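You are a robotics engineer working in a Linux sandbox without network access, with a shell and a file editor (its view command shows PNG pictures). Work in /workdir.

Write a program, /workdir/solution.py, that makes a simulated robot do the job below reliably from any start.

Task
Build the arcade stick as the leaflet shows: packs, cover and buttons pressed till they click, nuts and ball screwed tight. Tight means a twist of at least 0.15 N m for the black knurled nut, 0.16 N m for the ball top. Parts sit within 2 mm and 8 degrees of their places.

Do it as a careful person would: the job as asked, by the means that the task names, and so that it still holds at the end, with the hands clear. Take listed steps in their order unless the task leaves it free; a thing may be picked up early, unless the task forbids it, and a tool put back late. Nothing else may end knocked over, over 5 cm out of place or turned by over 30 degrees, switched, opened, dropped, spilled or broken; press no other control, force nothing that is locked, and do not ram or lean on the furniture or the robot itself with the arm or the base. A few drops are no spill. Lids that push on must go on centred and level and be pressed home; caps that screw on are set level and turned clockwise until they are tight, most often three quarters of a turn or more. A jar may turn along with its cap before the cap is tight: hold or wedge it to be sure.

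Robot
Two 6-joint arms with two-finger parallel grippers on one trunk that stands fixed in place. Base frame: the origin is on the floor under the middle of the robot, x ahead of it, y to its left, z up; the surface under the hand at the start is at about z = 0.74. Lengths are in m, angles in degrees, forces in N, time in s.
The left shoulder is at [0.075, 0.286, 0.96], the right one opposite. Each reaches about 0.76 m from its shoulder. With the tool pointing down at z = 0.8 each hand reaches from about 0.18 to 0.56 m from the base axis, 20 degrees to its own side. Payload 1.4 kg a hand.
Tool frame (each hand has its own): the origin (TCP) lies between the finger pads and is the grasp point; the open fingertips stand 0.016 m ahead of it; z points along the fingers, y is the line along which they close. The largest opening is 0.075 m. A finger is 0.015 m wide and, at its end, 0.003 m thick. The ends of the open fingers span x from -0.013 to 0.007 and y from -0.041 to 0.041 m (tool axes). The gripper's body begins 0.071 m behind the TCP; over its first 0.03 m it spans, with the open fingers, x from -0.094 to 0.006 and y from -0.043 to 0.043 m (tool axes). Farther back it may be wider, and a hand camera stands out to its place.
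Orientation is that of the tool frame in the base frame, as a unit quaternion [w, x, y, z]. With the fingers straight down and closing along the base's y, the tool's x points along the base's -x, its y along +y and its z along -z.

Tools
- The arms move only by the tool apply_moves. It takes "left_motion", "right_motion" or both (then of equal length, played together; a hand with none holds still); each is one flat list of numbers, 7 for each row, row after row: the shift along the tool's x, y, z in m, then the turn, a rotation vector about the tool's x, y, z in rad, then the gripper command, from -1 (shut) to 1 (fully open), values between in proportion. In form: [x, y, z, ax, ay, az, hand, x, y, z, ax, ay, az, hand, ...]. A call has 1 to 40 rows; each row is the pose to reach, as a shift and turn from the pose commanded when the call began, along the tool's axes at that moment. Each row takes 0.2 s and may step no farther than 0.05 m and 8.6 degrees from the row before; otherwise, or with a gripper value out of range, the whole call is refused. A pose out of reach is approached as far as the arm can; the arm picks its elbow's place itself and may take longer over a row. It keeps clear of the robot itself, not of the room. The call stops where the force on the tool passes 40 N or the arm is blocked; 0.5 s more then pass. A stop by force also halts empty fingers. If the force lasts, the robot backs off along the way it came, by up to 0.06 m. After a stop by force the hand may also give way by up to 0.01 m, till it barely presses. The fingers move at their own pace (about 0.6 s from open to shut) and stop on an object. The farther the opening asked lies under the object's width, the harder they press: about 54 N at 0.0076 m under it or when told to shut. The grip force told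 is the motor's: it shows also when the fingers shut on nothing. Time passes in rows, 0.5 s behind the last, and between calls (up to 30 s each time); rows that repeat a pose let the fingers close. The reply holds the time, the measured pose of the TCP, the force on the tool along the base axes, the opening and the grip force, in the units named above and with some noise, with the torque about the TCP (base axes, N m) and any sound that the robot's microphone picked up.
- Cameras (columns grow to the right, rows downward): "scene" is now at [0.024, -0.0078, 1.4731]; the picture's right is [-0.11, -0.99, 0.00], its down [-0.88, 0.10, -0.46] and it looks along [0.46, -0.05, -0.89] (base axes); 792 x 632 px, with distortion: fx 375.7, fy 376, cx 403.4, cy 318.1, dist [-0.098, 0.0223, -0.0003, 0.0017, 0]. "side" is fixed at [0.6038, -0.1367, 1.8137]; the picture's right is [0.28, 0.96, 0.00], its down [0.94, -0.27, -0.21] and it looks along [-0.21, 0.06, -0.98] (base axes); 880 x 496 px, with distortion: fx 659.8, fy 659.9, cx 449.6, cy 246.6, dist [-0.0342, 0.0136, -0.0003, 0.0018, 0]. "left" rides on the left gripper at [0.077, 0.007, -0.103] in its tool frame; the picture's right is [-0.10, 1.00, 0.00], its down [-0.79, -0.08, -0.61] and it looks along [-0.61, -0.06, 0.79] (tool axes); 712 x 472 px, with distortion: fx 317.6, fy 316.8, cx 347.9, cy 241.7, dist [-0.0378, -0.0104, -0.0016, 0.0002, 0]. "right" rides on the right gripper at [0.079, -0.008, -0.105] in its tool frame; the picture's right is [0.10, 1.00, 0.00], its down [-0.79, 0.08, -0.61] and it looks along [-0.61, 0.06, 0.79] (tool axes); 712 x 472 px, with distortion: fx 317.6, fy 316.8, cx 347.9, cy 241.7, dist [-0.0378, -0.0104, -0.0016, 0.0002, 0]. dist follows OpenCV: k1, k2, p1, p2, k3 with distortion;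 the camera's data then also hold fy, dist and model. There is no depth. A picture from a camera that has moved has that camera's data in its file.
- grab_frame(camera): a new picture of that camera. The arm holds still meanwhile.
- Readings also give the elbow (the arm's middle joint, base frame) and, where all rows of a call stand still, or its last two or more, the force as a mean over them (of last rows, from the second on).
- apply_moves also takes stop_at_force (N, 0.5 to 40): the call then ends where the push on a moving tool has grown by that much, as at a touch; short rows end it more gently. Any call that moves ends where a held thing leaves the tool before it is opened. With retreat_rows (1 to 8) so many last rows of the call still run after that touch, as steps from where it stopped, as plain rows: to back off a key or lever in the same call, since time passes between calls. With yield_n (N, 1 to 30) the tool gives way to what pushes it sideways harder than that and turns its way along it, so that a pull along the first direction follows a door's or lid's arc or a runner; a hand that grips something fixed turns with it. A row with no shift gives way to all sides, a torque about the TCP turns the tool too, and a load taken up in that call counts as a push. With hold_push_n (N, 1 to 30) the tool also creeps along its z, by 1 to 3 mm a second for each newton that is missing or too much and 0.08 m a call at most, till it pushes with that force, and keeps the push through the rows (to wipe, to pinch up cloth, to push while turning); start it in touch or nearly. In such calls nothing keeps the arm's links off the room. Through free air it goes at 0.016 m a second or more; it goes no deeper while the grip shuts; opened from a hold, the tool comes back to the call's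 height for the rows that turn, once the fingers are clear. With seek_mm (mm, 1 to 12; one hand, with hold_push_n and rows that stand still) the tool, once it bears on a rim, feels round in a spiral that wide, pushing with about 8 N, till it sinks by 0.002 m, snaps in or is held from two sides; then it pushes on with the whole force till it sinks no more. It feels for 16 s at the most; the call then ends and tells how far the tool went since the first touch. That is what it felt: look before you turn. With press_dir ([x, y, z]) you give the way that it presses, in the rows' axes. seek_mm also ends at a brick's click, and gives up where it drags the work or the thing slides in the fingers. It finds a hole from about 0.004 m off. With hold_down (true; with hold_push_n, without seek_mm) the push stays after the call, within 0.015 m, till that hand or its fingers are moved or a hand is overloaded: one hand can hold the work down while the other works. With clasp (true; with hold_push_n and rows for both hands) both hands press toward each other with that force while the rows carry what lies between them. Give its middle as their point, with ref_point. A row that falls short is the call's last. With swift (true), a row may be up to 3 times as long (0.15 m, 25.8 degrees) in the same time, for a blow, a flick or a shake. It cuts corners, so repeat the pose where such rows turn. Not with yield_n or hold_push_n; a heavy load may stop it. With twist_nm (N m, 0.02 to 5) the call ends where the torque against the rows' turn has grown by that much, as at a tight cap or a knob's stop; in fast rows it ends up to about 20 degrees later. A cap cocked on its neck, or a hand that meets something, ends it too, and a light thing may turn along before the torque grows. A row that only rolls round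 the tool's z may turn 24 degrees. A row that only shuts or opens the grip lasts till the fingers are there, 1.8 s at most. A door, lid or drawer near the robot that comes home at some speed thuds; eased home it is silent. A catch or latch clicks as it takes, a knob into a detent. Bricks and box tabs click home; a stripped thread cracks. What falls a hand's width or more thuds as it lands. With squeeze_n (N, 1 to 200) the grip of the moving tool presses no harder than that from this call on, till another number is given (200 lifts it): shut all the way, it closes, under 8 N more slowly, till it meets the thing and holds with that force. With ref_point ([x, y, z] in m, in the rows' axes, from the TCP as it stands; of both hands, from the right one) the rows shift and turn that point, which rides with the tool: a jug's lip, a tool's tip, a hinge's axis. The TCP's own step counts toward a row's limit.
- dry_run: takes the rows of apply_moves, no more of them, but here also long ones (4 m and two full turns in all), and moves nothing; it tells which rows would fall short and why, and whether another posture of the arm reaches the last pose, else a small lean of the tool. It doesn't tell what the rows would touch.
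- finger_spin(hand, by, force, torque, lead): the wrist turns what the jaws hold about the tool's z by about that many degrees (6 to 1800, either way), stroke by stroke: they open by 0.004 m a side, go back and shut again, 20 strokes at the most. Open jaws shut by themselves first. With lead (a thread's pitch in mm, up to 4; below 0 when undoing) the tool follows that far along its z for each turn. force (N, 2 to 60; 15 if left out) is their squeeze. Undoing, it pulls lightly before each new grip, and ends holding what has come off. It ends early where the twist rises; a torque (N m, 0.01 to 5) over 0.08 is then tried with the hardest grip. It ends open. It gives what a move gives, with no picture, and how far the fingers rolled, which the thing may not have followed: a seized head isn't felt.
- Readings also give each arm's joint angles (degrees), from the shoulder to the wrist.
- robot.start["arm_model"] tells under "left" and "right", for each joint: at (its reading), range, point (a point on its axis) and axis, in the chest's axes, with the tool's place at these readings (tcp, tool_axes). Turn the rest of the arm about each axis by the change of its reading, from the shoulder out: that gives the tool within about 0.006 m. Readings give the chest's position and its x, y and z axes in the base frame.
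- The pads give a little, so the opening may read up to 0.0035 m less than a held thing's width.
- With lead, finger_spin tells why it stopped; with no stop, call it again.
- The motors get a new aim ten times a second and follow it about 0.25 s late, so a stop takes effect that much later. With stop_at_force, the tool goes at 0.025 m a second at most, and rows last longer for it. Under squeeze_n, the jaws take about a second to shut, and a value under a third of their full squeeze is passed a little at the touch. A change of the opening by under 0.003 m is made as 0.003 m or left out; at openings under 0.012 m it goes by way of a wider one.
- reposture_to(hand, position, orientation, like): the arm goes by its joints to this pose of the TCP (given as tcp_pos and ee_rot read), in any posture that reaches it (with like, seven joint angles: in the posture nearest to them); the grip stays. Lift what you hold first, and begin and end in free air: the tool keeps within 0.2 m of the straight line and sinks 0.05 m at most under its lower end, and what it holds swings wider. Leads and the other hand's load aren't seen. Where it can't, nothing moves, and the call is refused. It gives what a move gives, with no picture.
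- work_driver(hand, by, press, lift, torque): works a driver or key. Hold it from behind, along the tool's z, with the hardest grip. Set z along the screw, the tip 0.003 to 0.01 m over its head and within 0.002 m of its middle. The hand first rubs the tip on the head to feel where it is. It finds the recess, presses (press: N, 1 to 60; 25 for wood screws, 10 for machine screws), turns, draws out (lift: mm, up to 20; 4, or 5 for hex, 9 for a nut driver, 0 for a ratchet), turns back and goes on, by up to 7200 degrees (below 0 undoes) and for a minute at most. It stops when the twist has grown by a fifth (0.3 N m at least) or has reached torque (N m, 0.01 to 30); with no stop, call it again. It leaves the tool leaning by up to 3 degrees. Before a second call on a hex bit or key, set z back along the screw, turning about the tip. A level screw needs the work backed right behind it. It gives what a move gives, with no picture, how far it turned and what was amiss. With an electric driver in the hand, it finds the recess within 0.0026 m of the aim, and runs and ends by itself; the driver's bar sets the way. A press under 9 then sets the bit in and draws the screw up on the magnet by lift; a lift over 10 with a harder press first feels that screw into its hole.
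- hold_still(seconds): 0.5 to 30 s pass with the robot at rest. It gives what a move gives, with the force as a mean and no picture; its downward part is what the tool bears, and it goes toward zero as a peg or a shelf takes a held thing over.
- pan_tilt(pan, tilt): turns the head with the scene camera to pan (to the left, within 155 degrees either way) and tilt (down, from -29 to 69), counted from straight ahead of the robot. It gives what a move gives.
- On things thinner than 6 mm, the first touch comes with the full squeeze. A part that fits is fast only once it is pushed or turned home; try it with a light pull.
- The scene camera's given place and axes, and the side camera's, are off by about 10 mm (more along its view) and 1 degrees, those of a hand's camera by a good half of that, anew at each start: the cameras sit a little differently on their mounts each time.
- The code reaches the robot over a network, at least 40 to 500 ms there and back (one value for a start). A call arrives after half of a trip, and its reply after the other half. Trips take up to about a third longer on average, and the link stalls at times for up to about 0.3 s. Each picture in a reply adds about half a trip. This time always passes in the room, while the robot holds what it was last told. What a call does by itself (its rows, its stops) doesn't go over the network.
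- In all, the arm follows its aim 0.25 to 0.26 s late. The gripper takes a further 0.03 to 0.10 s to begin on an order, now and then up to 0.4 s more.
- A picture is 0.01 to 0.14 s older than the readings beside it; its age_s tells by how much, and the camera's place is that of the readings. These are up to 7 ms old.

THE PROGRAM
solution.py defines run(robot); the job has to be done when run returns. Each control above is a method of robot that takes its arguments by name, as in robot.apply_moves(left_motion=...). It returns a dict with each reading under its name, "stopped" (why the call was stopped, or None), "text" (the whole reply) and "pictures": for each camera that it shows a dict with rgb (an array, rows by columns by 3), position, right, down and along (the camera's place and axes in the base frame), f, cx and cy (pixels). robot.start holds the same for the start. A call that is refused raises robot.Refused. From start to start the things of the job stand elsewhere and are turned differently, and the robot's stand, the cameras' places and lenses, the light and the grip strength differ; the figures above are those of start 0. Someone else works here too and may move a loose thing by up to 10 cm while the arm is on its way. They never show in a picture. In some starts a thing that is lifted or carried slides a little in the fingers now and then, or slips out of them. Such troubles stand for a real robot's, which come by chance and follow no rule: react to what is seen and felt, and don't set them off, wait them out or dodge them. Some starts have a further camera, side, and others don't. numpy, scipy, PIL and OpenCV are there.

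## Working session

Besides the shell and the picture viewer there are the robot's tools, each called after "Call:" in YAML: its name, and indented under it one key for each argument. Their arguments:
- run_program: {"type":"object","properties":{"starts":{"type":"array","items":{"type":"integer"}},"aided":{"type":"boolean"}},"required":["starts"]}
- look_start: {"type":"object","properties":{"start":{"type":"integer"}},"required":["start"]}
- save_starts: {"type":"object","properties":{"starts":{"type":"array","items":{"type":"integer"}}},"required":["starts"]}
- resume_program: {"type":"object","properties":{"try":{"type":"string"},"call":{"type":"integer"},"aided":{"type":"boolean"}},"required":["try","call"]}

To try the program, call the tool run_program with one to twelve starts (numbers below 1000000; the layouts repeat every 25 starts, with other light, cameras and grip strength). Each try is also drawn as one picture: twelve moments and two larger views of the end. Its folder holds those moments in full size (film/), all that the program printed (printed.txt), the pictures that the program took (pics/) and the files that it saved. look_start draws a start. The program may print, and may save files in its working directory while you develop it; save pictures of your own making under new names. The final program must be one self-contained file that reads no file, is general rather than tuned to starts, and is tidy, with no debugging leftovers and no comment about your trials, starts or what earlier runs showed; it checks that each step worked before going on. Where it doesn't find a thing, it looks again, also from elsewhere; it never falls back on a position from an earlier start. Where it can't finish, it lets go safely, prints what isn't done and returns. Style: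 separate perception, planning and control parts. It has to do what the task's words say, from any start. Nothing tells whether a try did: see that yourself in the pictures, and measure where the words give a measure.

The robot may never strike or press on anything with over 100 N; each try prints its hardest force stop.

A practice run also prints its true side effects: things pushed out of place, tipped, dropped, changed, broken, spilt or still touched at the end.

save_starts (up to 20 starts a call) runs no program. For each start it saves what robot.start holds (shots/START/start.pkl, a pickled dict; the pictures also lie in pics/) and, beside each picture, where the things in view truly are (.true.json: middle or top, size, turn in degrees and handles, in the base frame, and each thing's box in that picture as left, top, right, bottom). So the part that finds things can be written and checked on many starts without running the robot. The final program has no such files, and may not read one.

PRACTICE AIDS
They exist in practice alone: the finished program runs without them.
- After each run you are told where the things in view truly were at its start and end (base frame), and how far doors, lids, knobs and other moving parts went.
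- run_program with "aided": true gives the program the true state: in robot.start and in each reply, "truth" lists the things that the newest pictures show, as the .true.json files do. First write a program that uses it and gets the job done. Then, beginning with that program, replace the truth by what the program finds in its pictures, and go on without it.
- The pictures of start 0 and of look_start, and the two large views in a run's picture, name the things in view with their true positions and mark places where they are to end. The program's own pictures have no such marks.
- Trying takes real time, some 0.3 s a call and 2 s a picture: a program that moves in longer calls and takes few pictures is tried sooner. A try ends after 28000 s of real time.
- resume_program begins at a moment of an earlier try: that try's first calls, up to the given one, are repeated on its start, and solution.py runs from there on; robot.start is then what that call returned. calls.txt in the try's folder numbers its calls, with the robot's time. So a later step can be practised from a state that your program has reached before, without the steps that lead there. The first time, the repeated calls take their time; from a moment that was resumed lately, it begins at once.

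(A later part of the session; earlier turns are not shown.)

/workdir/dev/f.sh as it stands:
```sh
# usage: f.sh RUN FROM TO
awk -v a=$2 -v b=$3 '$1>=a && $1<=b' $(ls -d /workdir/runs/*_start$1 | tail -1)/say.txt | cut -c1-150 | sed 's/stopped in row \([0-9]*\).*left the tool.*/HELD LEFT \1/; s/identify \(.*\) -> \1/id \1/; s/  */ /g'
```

```bash
cd /workdir && bash dev/f.sh 351 0 330
```

```text
6 6s case [395.69 109.16 814.3 ] support 0.92
31 41s ===== 0 battery pack cpu 6
34 47s id battery pack views 1 score 1.76 tilt 0 slant 24 [ 0.34 -0.5 -1.86] [482.77 435.84 755.14]
36 51s id battery pack views 2 score 1.68 tilt 1 slant 32 [-0.23 0.48 1.04] [482.54 436.32 756.17]
36 51s id encoder views 1 score 1.84 tilt 0 slant 43 [ 0.17 -1.45 -0.06] [390.91 418.37 756.94]
36 51s take battery pack left cost 5.9 lean 38 width 0.048 skew 0
38 55s id battery pack views 3 score 1.55 tilt 1 slant 56 [-0.12 -0.04 0.13] [482.43 436.28 756.3 ]
39 60s at grasp [-0.75 -1.08 -0.87 0.04 0.22 -0.09]
40 62s gripped 0.0466 50.6 0.048
42 63s held battery pack evidence 0.64 (0.64) support 0.50 64 [ 0.16 -0.03 -0.06 0.08 -0.69 -0.33]
42 63s hover cost 1.7 lean 37
44 66s held battery pack evidence 0.69 (0.69) support 0.53 64 [ 0. 0.06 0.02 0.01 0.38 -0.06]
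45 72s lowered to 2.0 [ 0.07 -1.12 5.94 0.29 -0.16 -0.06] [-1.4, 0.2, 4.1]
46 73s push 12 [-2.1 0.95 -3.49 -0.07 0.63 -0.04] [2.6, -0.9, 7.5]
47 74s push 17 [-3.98 0.96 -6.91 -0.06 0.94 -0.13] [3.9, -0.6, 11.3]
48 76s >> apply_moves stopped in row 3 (left hand): the arm was blocked; the commanded pose is now the measured one heard: snap
48 76s push 22 [ 0.28 -0.09 -6. -0.02 0.11 -0.06] [-2.7, 1.1, 5.5]
51 79s done battery pack fast True
51 79s ===== 1 encoder cpu 10
54 83s id encoder views 1 score 1.70 tilt 0 slant 23 [-1.19 0.36 0.03] [389.72 418.73 756.97]
54 83s id lever unit views 1 score 1.99 tilt 0 slant 48 [ 0.05 -2.33 -0.05] [438.61 323.71 782.45]
54 83s id shaft sleeve views 1 score 1.53 tilt 1 slant 26 [-1.34 -3.15 -0.02] [379.24 468.27 762.48]
54 83s take encoder left cost 0.0 lean 0 width 0.028 skew 0
56 86s id encoder views 2 score 1.47 tilt 0 slant 28 [ 0.2 0.09 -0.41] [389.92 418.82 756.56]
57 90s at grasp [ 0.48 -0.27 0.42 0.15 -0.1 -0.41]
58 91s gripped 0.027 50.9 0.028
60 93s held encoder evidence 0.98 (0.98) support 0.61 63 [-0.49 -0.15 0.39 -0.04 -0.15 -0.46]
60 93s hover cost 0.0 lean 0
62 96s held encoder evidence 0.86 (0.86) support 0.53 64 [ 0.16 0.05 -0.21 0.05 0.05 -0. ]
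63 101s lowered to 2.0 [-0.48 -1.87 5.36 0.23 -0.14 -0.15] [-0.7, -0.4, 2.8]
64 102s push 12 [-0.88 -0.82 -4.22 -0.35 0.18 -0.05] [2.5, 0.1, 9.9]
65 103s >> apply_moves None heard: snap
65 103s push 17 [-1.25 -0.69 -9.07 -0.33 0.44 0.01] [0.6, -0.5, 14.3]
68 107s done encoder fast True
68 107s ===== 2 bay cover cpu 12
70 110s id bay cover views 1 score 0.97 tilt 15 slant 22 [-4.79 -1.04 -1.75] [233.7 340.5 753.25]
70 110s id ball top views 1 score 1.67 tilt 1 slant 46 [ 1.85 4.26 -3.51] [239.83 449.39 761.59]
70 110s bore False 0.01 shown 1000 turned 0 tilt 0 [ 0.03 0.11 -0.13]
70 110s id dust washer views 1 score 1.25 tilt 0 slant 46 [2.35 3.25 0.05] [329.07 363.91 757.75]
72 113s id bay cover views 2 score 1.08 tilt 0 slant 32 [-1.07 1.37 2.4 ] [232.63 341.87 755.65]
72 113s id knurled nut views 1 score 1.76 tilt 0 slant 43 [-0.42 -0.33 -0.02] [333.64 317.25 754.98]
72 113s take bay cover left cost 0.7 lean 8 width 0.042 skew 0
74 118s id bay cover views 3 score 1.15 tilt 0 slant 21 [ 0.22 0.08 -0.18] [232.85 341.96 755.47]
75 123s at grasp [-1.1 0.8 -0.1 0.14 0.17 0.01]
76 124s gripped 0.0407 51.4 0.042
78 125s held bay cover evidence 0.79 (0.79) support 0.77 66 [ 0.67 0.05 0.53 -0.13 -0.08 0.07]
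78 125s hover cost 0.1 lean 8
80 132s held bay cover evidence 0.82 (0.82) support 0.80 66 [ 0.07 -0.02 0.09 0.04 -0.02 0.07]
81 137s lowered to 6.0 [ 2.68 -2.69 4.24 -0.31 -0.34 -0.33] [0.5, 0.6, 0.3]
82 142s lowered to -2.0 [ 0.44 -0.5 1.22 0.08 -0.15 -0.13] [2.1, -1.2, 1.7]
84 144s press left lean 0
87 150s >> apply_moves None heard: snap
87 150s push 26 [-1.84 -1.15 -5.56 -0.27 0.57 -0.05] [-0.6, 1.2, 24.9]
89 153s done bay cover fast True
89 153s ===== 3 lever unit cpu 15
91 154s id lever unit views 1 score 2.49 tilt 0 slant 25 [-0.13 -0.31 0.34] [438.49 323.41 782.79]
91 154s take lever unit left cost 0.0 lean 0 width 0.009000000000000001 skew 0
93 158s id lever unit views 2 score 2.35 tilt 0 slant 27 [-0.12 0.53 0.68] [438.37 323.94 783.47]
94 163s at grasp [ 0.2 0.75 -0.53 -0.08 -0.06 0.02]
95 164s gripped 0.0081 51.0 0.009000000000000001
97 165s held lever unit evidence 1.00 (1.00) support 0.55 163 [-0.83 0.07 0.9 0.12 -0.73 0.09]
97 165s hover cost 0.0 lean 1
99 168s held lever unit evidence 1.06 (1.06) support 0.60 166 [ 0.07 -0.08 -0.1 -0.16 0.01 -0.03]
100 173s lowered to 19.7 [-0.68 -0.76 15.8 0.2 0.42 -0.24] [0.3, 0.1, -1.8]
101 178s lowered to 8.3 [ 0.13 -0.64 5.88 0.19 0.28 -0. ] [0.0, 0.8, -1.3]
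102 183s lowered to -3.0 [-0.38 -0.27 0.3 0.06 -0.11 -0.25] [0.8, 0.2, 1.1]
106 187s seated lever unit evidence 0.98 support 0.49 257 [-0.37 0.33 0.92 0.3 -0.18 0.19]
106 187s SEATED lever unit
106 187s truth [([0.373, 0.203, 0.806], -90.0, 0)]
106 187s done lever unit fast False
106 187s ===== 4 knurled nut cpu 16
108 190s id knurled nut views 1 score 1.74 tilt 0 slant 31 [0.6 0.55 0.07] [334.23 317.8 755.05]
108 190s take knurled nut left cost 0.0 lean 0 width 0.022 skew 0
110 192s id knurled nut views 2 score 1.78 tilt 0 slant 29 [-0.08 0.06 0.14] [334.15 317.87 755.19]
111 197s at grasp [-0.94 0.4 -0.3 -0.2 0.05 0.07]
112 198s gripped 0.0207 51.1 0.022
114 199s held knurled nut evidence 0.79 (0.79) support 0.53 49 [-0.96 -0.1 0.38 -0.02 -0.59 -0. ]
114 199s hover cost 0.0 lean 1
116 202s held knurled nut evidence 1.01 (0.94) support 0.62 52 [-2.38 -0.05 3. 0.02 -8.82 0. ]
116 202s hover cost 0.1 lean 9
118 206s held knurled nut evidence 1.06 (1.06) support 0.60 52 [ 0.28 -0.02 -0.51 0. 0.73 0. ]
119 211s lowered to 2.0 [ 1.26 -0.14 4.6 -0.23 -0.27 0.02] [-0.6, 1.5, 1.6]
122 222s pull 11.056905984651587 [0.0, 0.3, -2.3]
123 223s hover cost 0.1 lean 9
125 227s held knurled nut evidence 1.29 (1.29) support 0.70 53 [ 0.42 -0.06 0.23 0.03 1.04 0. ]
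126 232s lowered to 2.0 [ 0.37 0.79 5.39 0.05 -0.06 0.3 ] [0.6, -0.2, 3.1]
128 238s pull 10.395251688163464 [-0.9, 0.1, -2.2]
129 238s hover cost 0.1 lean 8
131 242s held knurled nut evidence 1.36 (1.36) support 0.72 53 [ 0.14 0.05 -0.3 0.04 0.78 0. ]
132 248s lowered to 2.0 [ 0.23 -0.93 5.82 -0.21 -0.01 -0.13] [3.0, -1.2, 2.2]
134 253s pull 10.490824929914266 [-0.4, -0.5, -1.7]
135 254s hover cost 0.1 lean 7
137 261s held knurled nut evidence 1.20 (1.20) support 0.65 53 [-0.01 -0.03 0.05 -0.01 0.96 -0. ]
138 266s lowered to 2.0 [ 1.41 0.4 1.9 0.16 -0.25 0.08] [2.7, 0.5, 3.0]
141 277s pull 1.1416153483354563 [2.7, 0.1, -10.6]
144 280s screw left sweep 230.0 lean 0
148 294s stroke lag [-0.2 -0.86 0.33 -0.35 -0.09 -0.85] work 0.42 [-0.06, 0.17, 0.01] [1.8, 0.0, 2.3] 0.0207 [-0.01 -0.99 0.43]
149 303s stroke lag [-0.18 -0.71 0.3 -0.63 0.25 -0.55] work 0.33 [-0.04, -0.02, 0.05] [-0.8, -0.4, 0.8] 0.0204 [-0.82 -1.32 0.96]
150 311s stroke lag [-0.01 -0.72 0.13 -0.33 0.28 -0.14] work 0.21 [0.13, 0.36, 0.04] [3.5, -0.9, 0.3] 0.0207 [-0.14 -0.65 0.34]
151 320s stroke lag [-0.09 -0.79 0.28 -0.58 0.5 -0.46] work 0.33 [0.08, 0.38, 0.07] [4.6, -1.3, 0.5] 0.0207 [-0.92 -1.53 0.31]
152 329s stroke lag [-0.09 -0.94 0.43 -0.6 0.09 -0.63] work 0.43 [-0.15, -0.14, 0.06] [-0.9, 0.5, 0.2] 0.0204 [-0.12 -0.52 0.27]
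153 338s stroke lag [-0.01 -0.99 0.47 -0.72 0.29 -0.36] work 0.40 [-0.12, -0.16, 0.08] [0.3, -0.7, -0.4] 0.0207 [-0.33 -0.54 -0.02]
154 346s stroke lag [-0.19 -0.95 0.5 -0.74 0.08 -0.62] work 0.45 [-0.15, 0.04, 0.05] [3.7, -0.7, -0.8] 0.0207 [-0.4 -1.02 0.46]
155 355s stroke lag [-0.31 -0.62 0.02 -0.3 0.19 -0.28] work 0.19 [-0.07, 0.12, 0.06] [-0.4, -1.0, -0.7] 0.0204 [-1.01 -2. 0.53]
156 355s truth [([0.415, 0.202, 0.808], -175.0, 0)]
157 363s stroke lag [-0.05 -0.99 0.54 -0.41 0.72 -2.1 ] work 0.73 [0.13, 0.21, 0.27] [5.2, -1.6, -0.5] 0.0207 [-0.3 -1.74 0.01]
158 363s truth [([0.415, 0.202, 0.808], 22.0, 0)]
159 371s >> apply_moves HELD LEFT 34
159 371s MISHAP the left arm was stopped: HELD LEFT 34
161 373s ===== 4 knurled nut cpu 19
161 373s screw left sweep 230.0 lean 0
166 387s stroke lag [ 0. -0.66 0.31 -0.31 0.31 -2.35] work 0.64 [-0.09, -0.01, 0.3] [-1.0, -0.9, -0.3] 0.0207 [-0.73 -0.84 1.07]
167 387s truth [([0.415, 0.202, 0.808], 20.0, 0)]
168 395s >> apply_moves HELD LEFT 33
168 395s MISHAP the left arm was stopped: HELD LEFT 33
170 398s ===== 4 knurled nut cpu 19
170 398s screw left sweep 230.0 lean 0
175 410s >> apply_moves HELD LEFT 17
175 410s MISHAP the left arm was stopped: HELD LEFT 17
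177 412s ===== 4 knurled nut cpu 20
177 412s screw left sweep 230.0 lean 0
182 425s >> apply_moves HELD LEFT 17
182 425s MISHAP the left arm was stopped: HELD LEFT 17
184 427s GAVE UP carry_out
184 427s ===== 5 knurled nut cpu 20
187 431s id knurled nut views 1 score 1.98 tilt 3 slant 24 [ 2.04 -1.26 0.01] [248.25 156.19 755.01]
187 431s id red button views 1 score 1.60 tilt 0 slant 50 [ 0.16 -1.04 0.02] [249.89 49.01 762.52]
187 431s take knurled nut left cost 0.0 lean 3 width 0.022 skew 0
189 434s id knurled nut views 2 score 1.96 tilt 3 slant 25 [-0.12 0.05 0.03] [248.13 156.24 755.04]
189 434s id red button views 1 score 1.52 tilt 0 slant 10 [-0.36 -1.32 0.06] [256.88 213.37 762.56]
190 439s at grasp [ 0.86 -0.78 0.12 -0.01 -0.14 -0.11]
191 440s gripped 0.0207 51.0 0.022
193 441s held knurled nut evidence 1.04 (1.04) support 0.68 48 [-0.95 -0.12 -1.4 -0.01 -0.88 -0. ]
193 441s hover cost 0.1 lean 1
195 444s held knurled nut evidence 1.34 (1.16) support 0.74 53 [-0.58 -0.01 0.78 0.04 -8.3 0. ]
195 444s hover cost 0.1 lean 9
197 445s held knurled nut evidence 1.33 (1.33) support 0.71 53 [-0.17 -0. 0.32 -0.02 0.94 -0. ]
198 450s lowered to 2.0 [-0.61 -1.28 3.2 0.13 0.06 -0.24] [1.7, 0.6, 2.3]
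200 455s pull 1.0844760229480332 [2.8, 0.5, -13.2]
203 458s screw left sweep 230.0 lean 8
207 471s stroke lag [-0.29 -1.15 0.55 0.04 0.68 -0.37] work 0.16 [-0.21, -0.15, 0.06] [0.6, -0.7, 0.1] 0.0204 [-2.68 -1.03 -0.41]
209 481s stroke lag [-0.28 -0.79 0.41 0.14 0.91 -0.41] work 0.15 [0.1, -0.06, 0.05] [0.1, -0.7, -1.2] 0.0207 [-2.51 -0.74 0.64]
211 491s stroke lag [-0.25 -0.97 0.47 0.16 0.9 -0.61] work 0.19 [-0.06, 0.05, -0.01] [0.1, -0.3, -0.5] 0.0204 [-2.48 -0.55 0.07]
213 500s stroke lag [-0.49 -0.75 0.32 0.33 0.73 -0.89] work 0.23 [-0.19, 0.0, 0.05] [0.1, -0.2, -0.5] 0.0204 [-2.59 -1.09 0.63]
215 510s stroke lag [-0.39 -1.05 0.61 0.19 0.61 -0.8 ] work 0.24 [-0.28, -0.03, 0.04] [2.6, -0.7, 0.0] 0.0207 [-1.6 -0.6 0.34]
217 520s stroke lag [-0.26 -0.95 0.53 0.14 0.88 -0.68] work 0.21 [-0.05, -0.03, 0.03] [0.6, -0.7, -0.1] 0.0204 [-2.18 -0.62 0.37]
219 530s stroke lag [-0.37 -0.74 0.25 0.57 0.52 -0.85] work 0.22 [0.13, 0.23, 0.08] [4.0, -1.9, 0.0] 0.0204 [-1.6 -0.2 0.5]
221 540s stroke lag [-0.39 -0.96 0.68 -0.1 0.83 -0.62] work 0.20 [-0.31, -0.02, 0.04] [0.5, -0.6, 0.5] 0.0207 [-2.3 -1.11 0.88]
222 540s truth [([0.329, 0.202, 0.808], -104.0, 0)]
224 550s stroke lag [-0.33 -0.82 0.34 0.36 0.84 -0.32] work 0.13 [0.05, 0.22, 0.05] [1.5, -0.8, -0.2] 0.0204 [-2.09 -1.03 0.33]
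225 550s truth [([0.329, 0.202, 0.808], 25.0, 0)]
227 560s stroke lag [-0.16 -0.95 0.65 0.2 0.91 -1.53] work 0.36 [-0.04, -0.07, 0.14] [0.5, -0.5, -1.8] 0.0204 [-1.47 -0.2 0.83]
228 560s truth [([0.329, 0.202, 0.808], -39.0, 0)]
230 570s stroke lag [-0.41 -0.72 0.35 0.66 0.66 -1.64] work 0.37 [-0.02, -0.03, 0.15] [0.3, -0.1, 0.0] 0.0207 [-1.28 -0.74 0.89]
231 570s truth [([0.329, 0.202, 0.808], -41.0, 0)]
235 574s seated knurled nut evidence 1.15 support 0.78 79 [-0.29 -0.1 -0.14 1.08 -0.32 0.01]
235 574s SEATED knurled nut
235 574s truth [([0.329, 0.202, 0.808], -41.0, 0)]
235 574s done knurled nut fast True
235 574s ===== 6 shaft sleeve cpu 23
237 577s id shaft sleeve views 1 score 1.38 tilt 0 slant 22 [0.76 1.89 0.04] [380. 470.16 762.52]
239 580s id shaft sleeve views 2 score 1.47 tilt 0 slant 32 [-0.05 -0.15 -0.33] [379.95 470.01 762.19]
239 580s take shaft sleeve left cost 1.6 lean 0 width 0.014 skew 0
241 582s id shaft sleeve views 3 score 1.37 tilt 0 slant 29 [ 0.02 -0.04 -0.09] [379.97 469.97 762.1 ]
242 588s at grasp [-0.4 -0.08 0.76 0. -0.05 0.07]
243 588s gripped 0.0129 50.6 0.014
245 590s held shaft sleeve evidence 1.02 (1.02) support 0.70 34 [-0.32 -0.1 -0.41 -0.04 0.04 -0.01]
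245 590s hover cost 1.7 lean 7
247 594s held shaft sleeve evidence 0.71 (0.59) support 0.43 32 [-1.89 0.01 -1.26 0.02 -8.6 0. ]
247 594s hover cost 2.0 lean 16
249 598s held shaft sleeve evidence 0.76 (0.76) support 0.40 32 [-0.23 0.04 0.12 0. -0.07 0. ]
250 604s lowered to 32.7 [ 1.32 -0.14 40.38 0.63 -0.38 -0.29] [0.6, -1.2, 5.0]
251 605s hover cost 2.0 lean 16
253 606s held shaft sleeve evidence 0.73 (0.73) support 0.38 32 [ 0.02 -0.01 0.05 -0.01 0.24 -0. ]
254 611s lowered to 32.7 [ 0.22 -1.67 39.55 0.21 -0.36 -0.01] [-1.3, 1.3, 4.6]
255 612s hover cost 2.0 lean 16
257 614s held shaft sleeve evidence 0.72 (0.72) support 0.37 32 [0.03 0.01 0.09 0.01 0.12 0. ]
258 619s lowered to 32.7 [ 0.54 -0.75 40.31 0.13 -0.21 -0.01] [4.1, -2.5, 5.6]
259 620s hover cost 1.9 lean 16
261 623s held shaft sleeve evidence 0.78 (0.78) support 0.41 32 [ 0.17 -0.02 0.02 0.04 0.72 0.01]
262 628s lowered to 32.7 [ 0.37 -3.44 33. -0.19 0.05 -0.15] [1.7, -0.8, 1.5]
263 633s lowered to 21.3 [-1.51 -3.97 22.63 -0.3 0.26 -0.31] [2.3, -2.1, 2.5]
264 638s lowered to 10.0 [-1.21 -2.83 19.37 -0.08 -0.16 -0.22] [-0.5, -2.4, 7.8]
265 640s hover cost 1.9 lean 15
267 641s held shaft sleeve evidence 0.75 (0.75) support 0.40 32 [-0.17 0.02 0.06 -0.04 -0.38 -0.01]
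268 646s lowered to 32.7 [ 1.83 -0.17 40.2 0.51 -0.84 -0.09] [1.9, -1.9, 4.8]
269 647s hover cost 1.9 lean 15
271 649s held shaft sleeve evidence 0.76 (0.76) support 0.39 32 [-0.04 -0. 0.02 -0.02 -0.05 -0.01]
272 654s lowered to 32.7 [-1.05 -2.98 32.34 -0.37 0.19 0.02] [0.0, 0.3, 0.6]
273 659s lowered to 21.3 [-0.29 -2.57 22.31 -0.57 0.19 -0.05] [1.5, -2.0, 2.8]
274 664s lowered to 10.0 [ 0.22 -2.68 19.47 -0.03 -0.41 -0.13] [0.6, -1.3, 5.4]
275 666s MISHAP the shaft sleeve did not go in
277 668s ===== 6 shaft sleeve cpu 27
277 668s set down [453.16 321.05 778.33] cost 7.8 lean 15 tilt 0
283 682s id shaft sleeve views 1 score 1.48 tilt 0 slant 23 [ 0.28 -4.89 0.46] [452.89 316.4 762.49]
283 682s take shaft sleeve left cost 1.6 lean 0 width 0.014 skew 0
285 685s id shaft sleeve views 2 score 1.44 tilt 0 slant 28 [-0.04 0.14 -0.22] [452.86 316.55 762.27]
285 685s take shaft sleeve left cost 2.6 lean 0 width 0.014 skew 0
287 687s id shaft sleeve views 3 score 1.37 tilt 0 slant 30 [ 0.05 0.04 -0.04] [452.91 316.58 762.23]
288 692s at grasp [ 2.32 0.04 0.73 0.04 -0.47 0.11]
289 693s gripped 0.0122 50.8 0.014
291 695s held shaft sleeve evidence 1.00 (1.00) support 0.79 34 [-0.05 0.03 -0.14 -0.08 0.12 0. ]
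291 695s hover cost 1.6 lean 0
293 698s held shaft sleeve evidence 0.78 (0.78) support 0.61 32 [ 0.23 -0.09 0.01 0.1 -0.05 -0. ]
294 703s lowered to 32.7 [-0. -2.89 33.02 0.05 0.18 -0.57] [2.2, 0.3, 2.7]
295 708s lowered to 21.3 [-0.8 -1.73 20.48 -0.01 0.02 0.01] [1.2, -0.1, 1.2]
296 713s lowered to 10.0 [-0.93 -1.19 9.03 0.15 0.27 0.01] [2.7, -0.5, 0.9]
300 718s seated shaft sleeve evidence 0.45 support 0.33 83 [-0.06 0.07 -0.34 0.55 -0.03 -0.02]
300 718s SEATED shaft sleeve
300 718s truth [([0.371, 0.203, 0.815], -21.0, 0)]
300 718s done shaft sleeve fast False
300 718s ===== 7 dust washer cpu 32
302 720s id dust washer views 1 score 1.66 tilt 1 slant 24 [-0.17 -0.39 1.32] [328.91 363.52 759.07]
302 720s take dust washer left cost 1.2 lean 1 width 0.038 skew 0
304 722s id dust washer views 2 score 1.43 tilt 3 slant 29 [ 0.01 -0. 0.27] [328.92 363.52 759.34]
305 726s at grasp [-0.37 -0.92 0.55 -0.08 0.08 0.02]
306 728s gripped 0.0366 50.8 0.038
308 729s held dust washer evidence 1.04 (1.04) support 0.72 47 [-1.13 0. -0.28 0.33 2.08 -0.01]
308 729s hover cost 1.3 lean 2
310 732s held dust washer evidence 0.93 (0.93) support 0.66 47 [-0.06 -0.02 0.12 0.25 0.12 -0.01]
311 737s lowered to 24.3 [-1.68 -1.78 24.19 0.34 0.45 -0.31] [0.5, 1.2, 0.8]
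312 742s lowered to 15.7 [-0.11 -1.79 15.38 -0.04 0.09 -0.26] [0.9, -0.5, 0.5]
313 747s lowered to 7.0 [-1.3 -1.43 5.45 0.18 0.39 -0.24] [-1.6, -0.2, 0.7]
317 751s seated dust washer evidence 0.96 support 0.69 65 [-0.47 0.53 0.21 0.51 -0.69 -0. ]
317 751s SEATED dust washer
317 751s truth [([0.371, 0.203, 0.802], -88.0, 0)]
317 751s done dust washer fast False
317 751s ===== 8 ball top cpu 33
319 754s id ball top views 1 score 1.69 tilt 0 slant 23 [ 0.27 -2.12 2.73] [240.09 447.27 764.32]
319 754s bore False -0.00 shown 998 turned 0 tilt 0 [ 0.01 0.01 -0.03]
321 756s id ball top views 2 score 1.70 tilt 0 slant 33 [0.16 0.58 0.34] [240.25 447.85 764.66]
321 756s bore False -0.00 shown 999 turned 0 tilt 0 [ 0.18 -0.04 0.37]
321 756s take ball top left cost 0.0 lean 0 width 0.035 skew 0
323 758s id ball top views 3 score 1.68 tilt 3 slant 30 [ 0.09 -0.23 -0.02] [240.34 447.62 764.64]
323 758s bore False -0.00 shown 1001 turned 0 tilt 0 [ 0.14 0.05 -0.35]
324 763s at grasp [ 0.34 -1.39 0.09 0.01 -0.14 -0.17]
325 764s gripped 0.0333 50.8 0.035
327 765s held ball top evidence 0.71 (0.71) support 0.76 27 [-0.4 0.07 0.53 -0.01 0. 0. ]
330 774s bore True 1.60 shown 999 turned 2 tilt 75 [0.17 0.94 1.43]
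```

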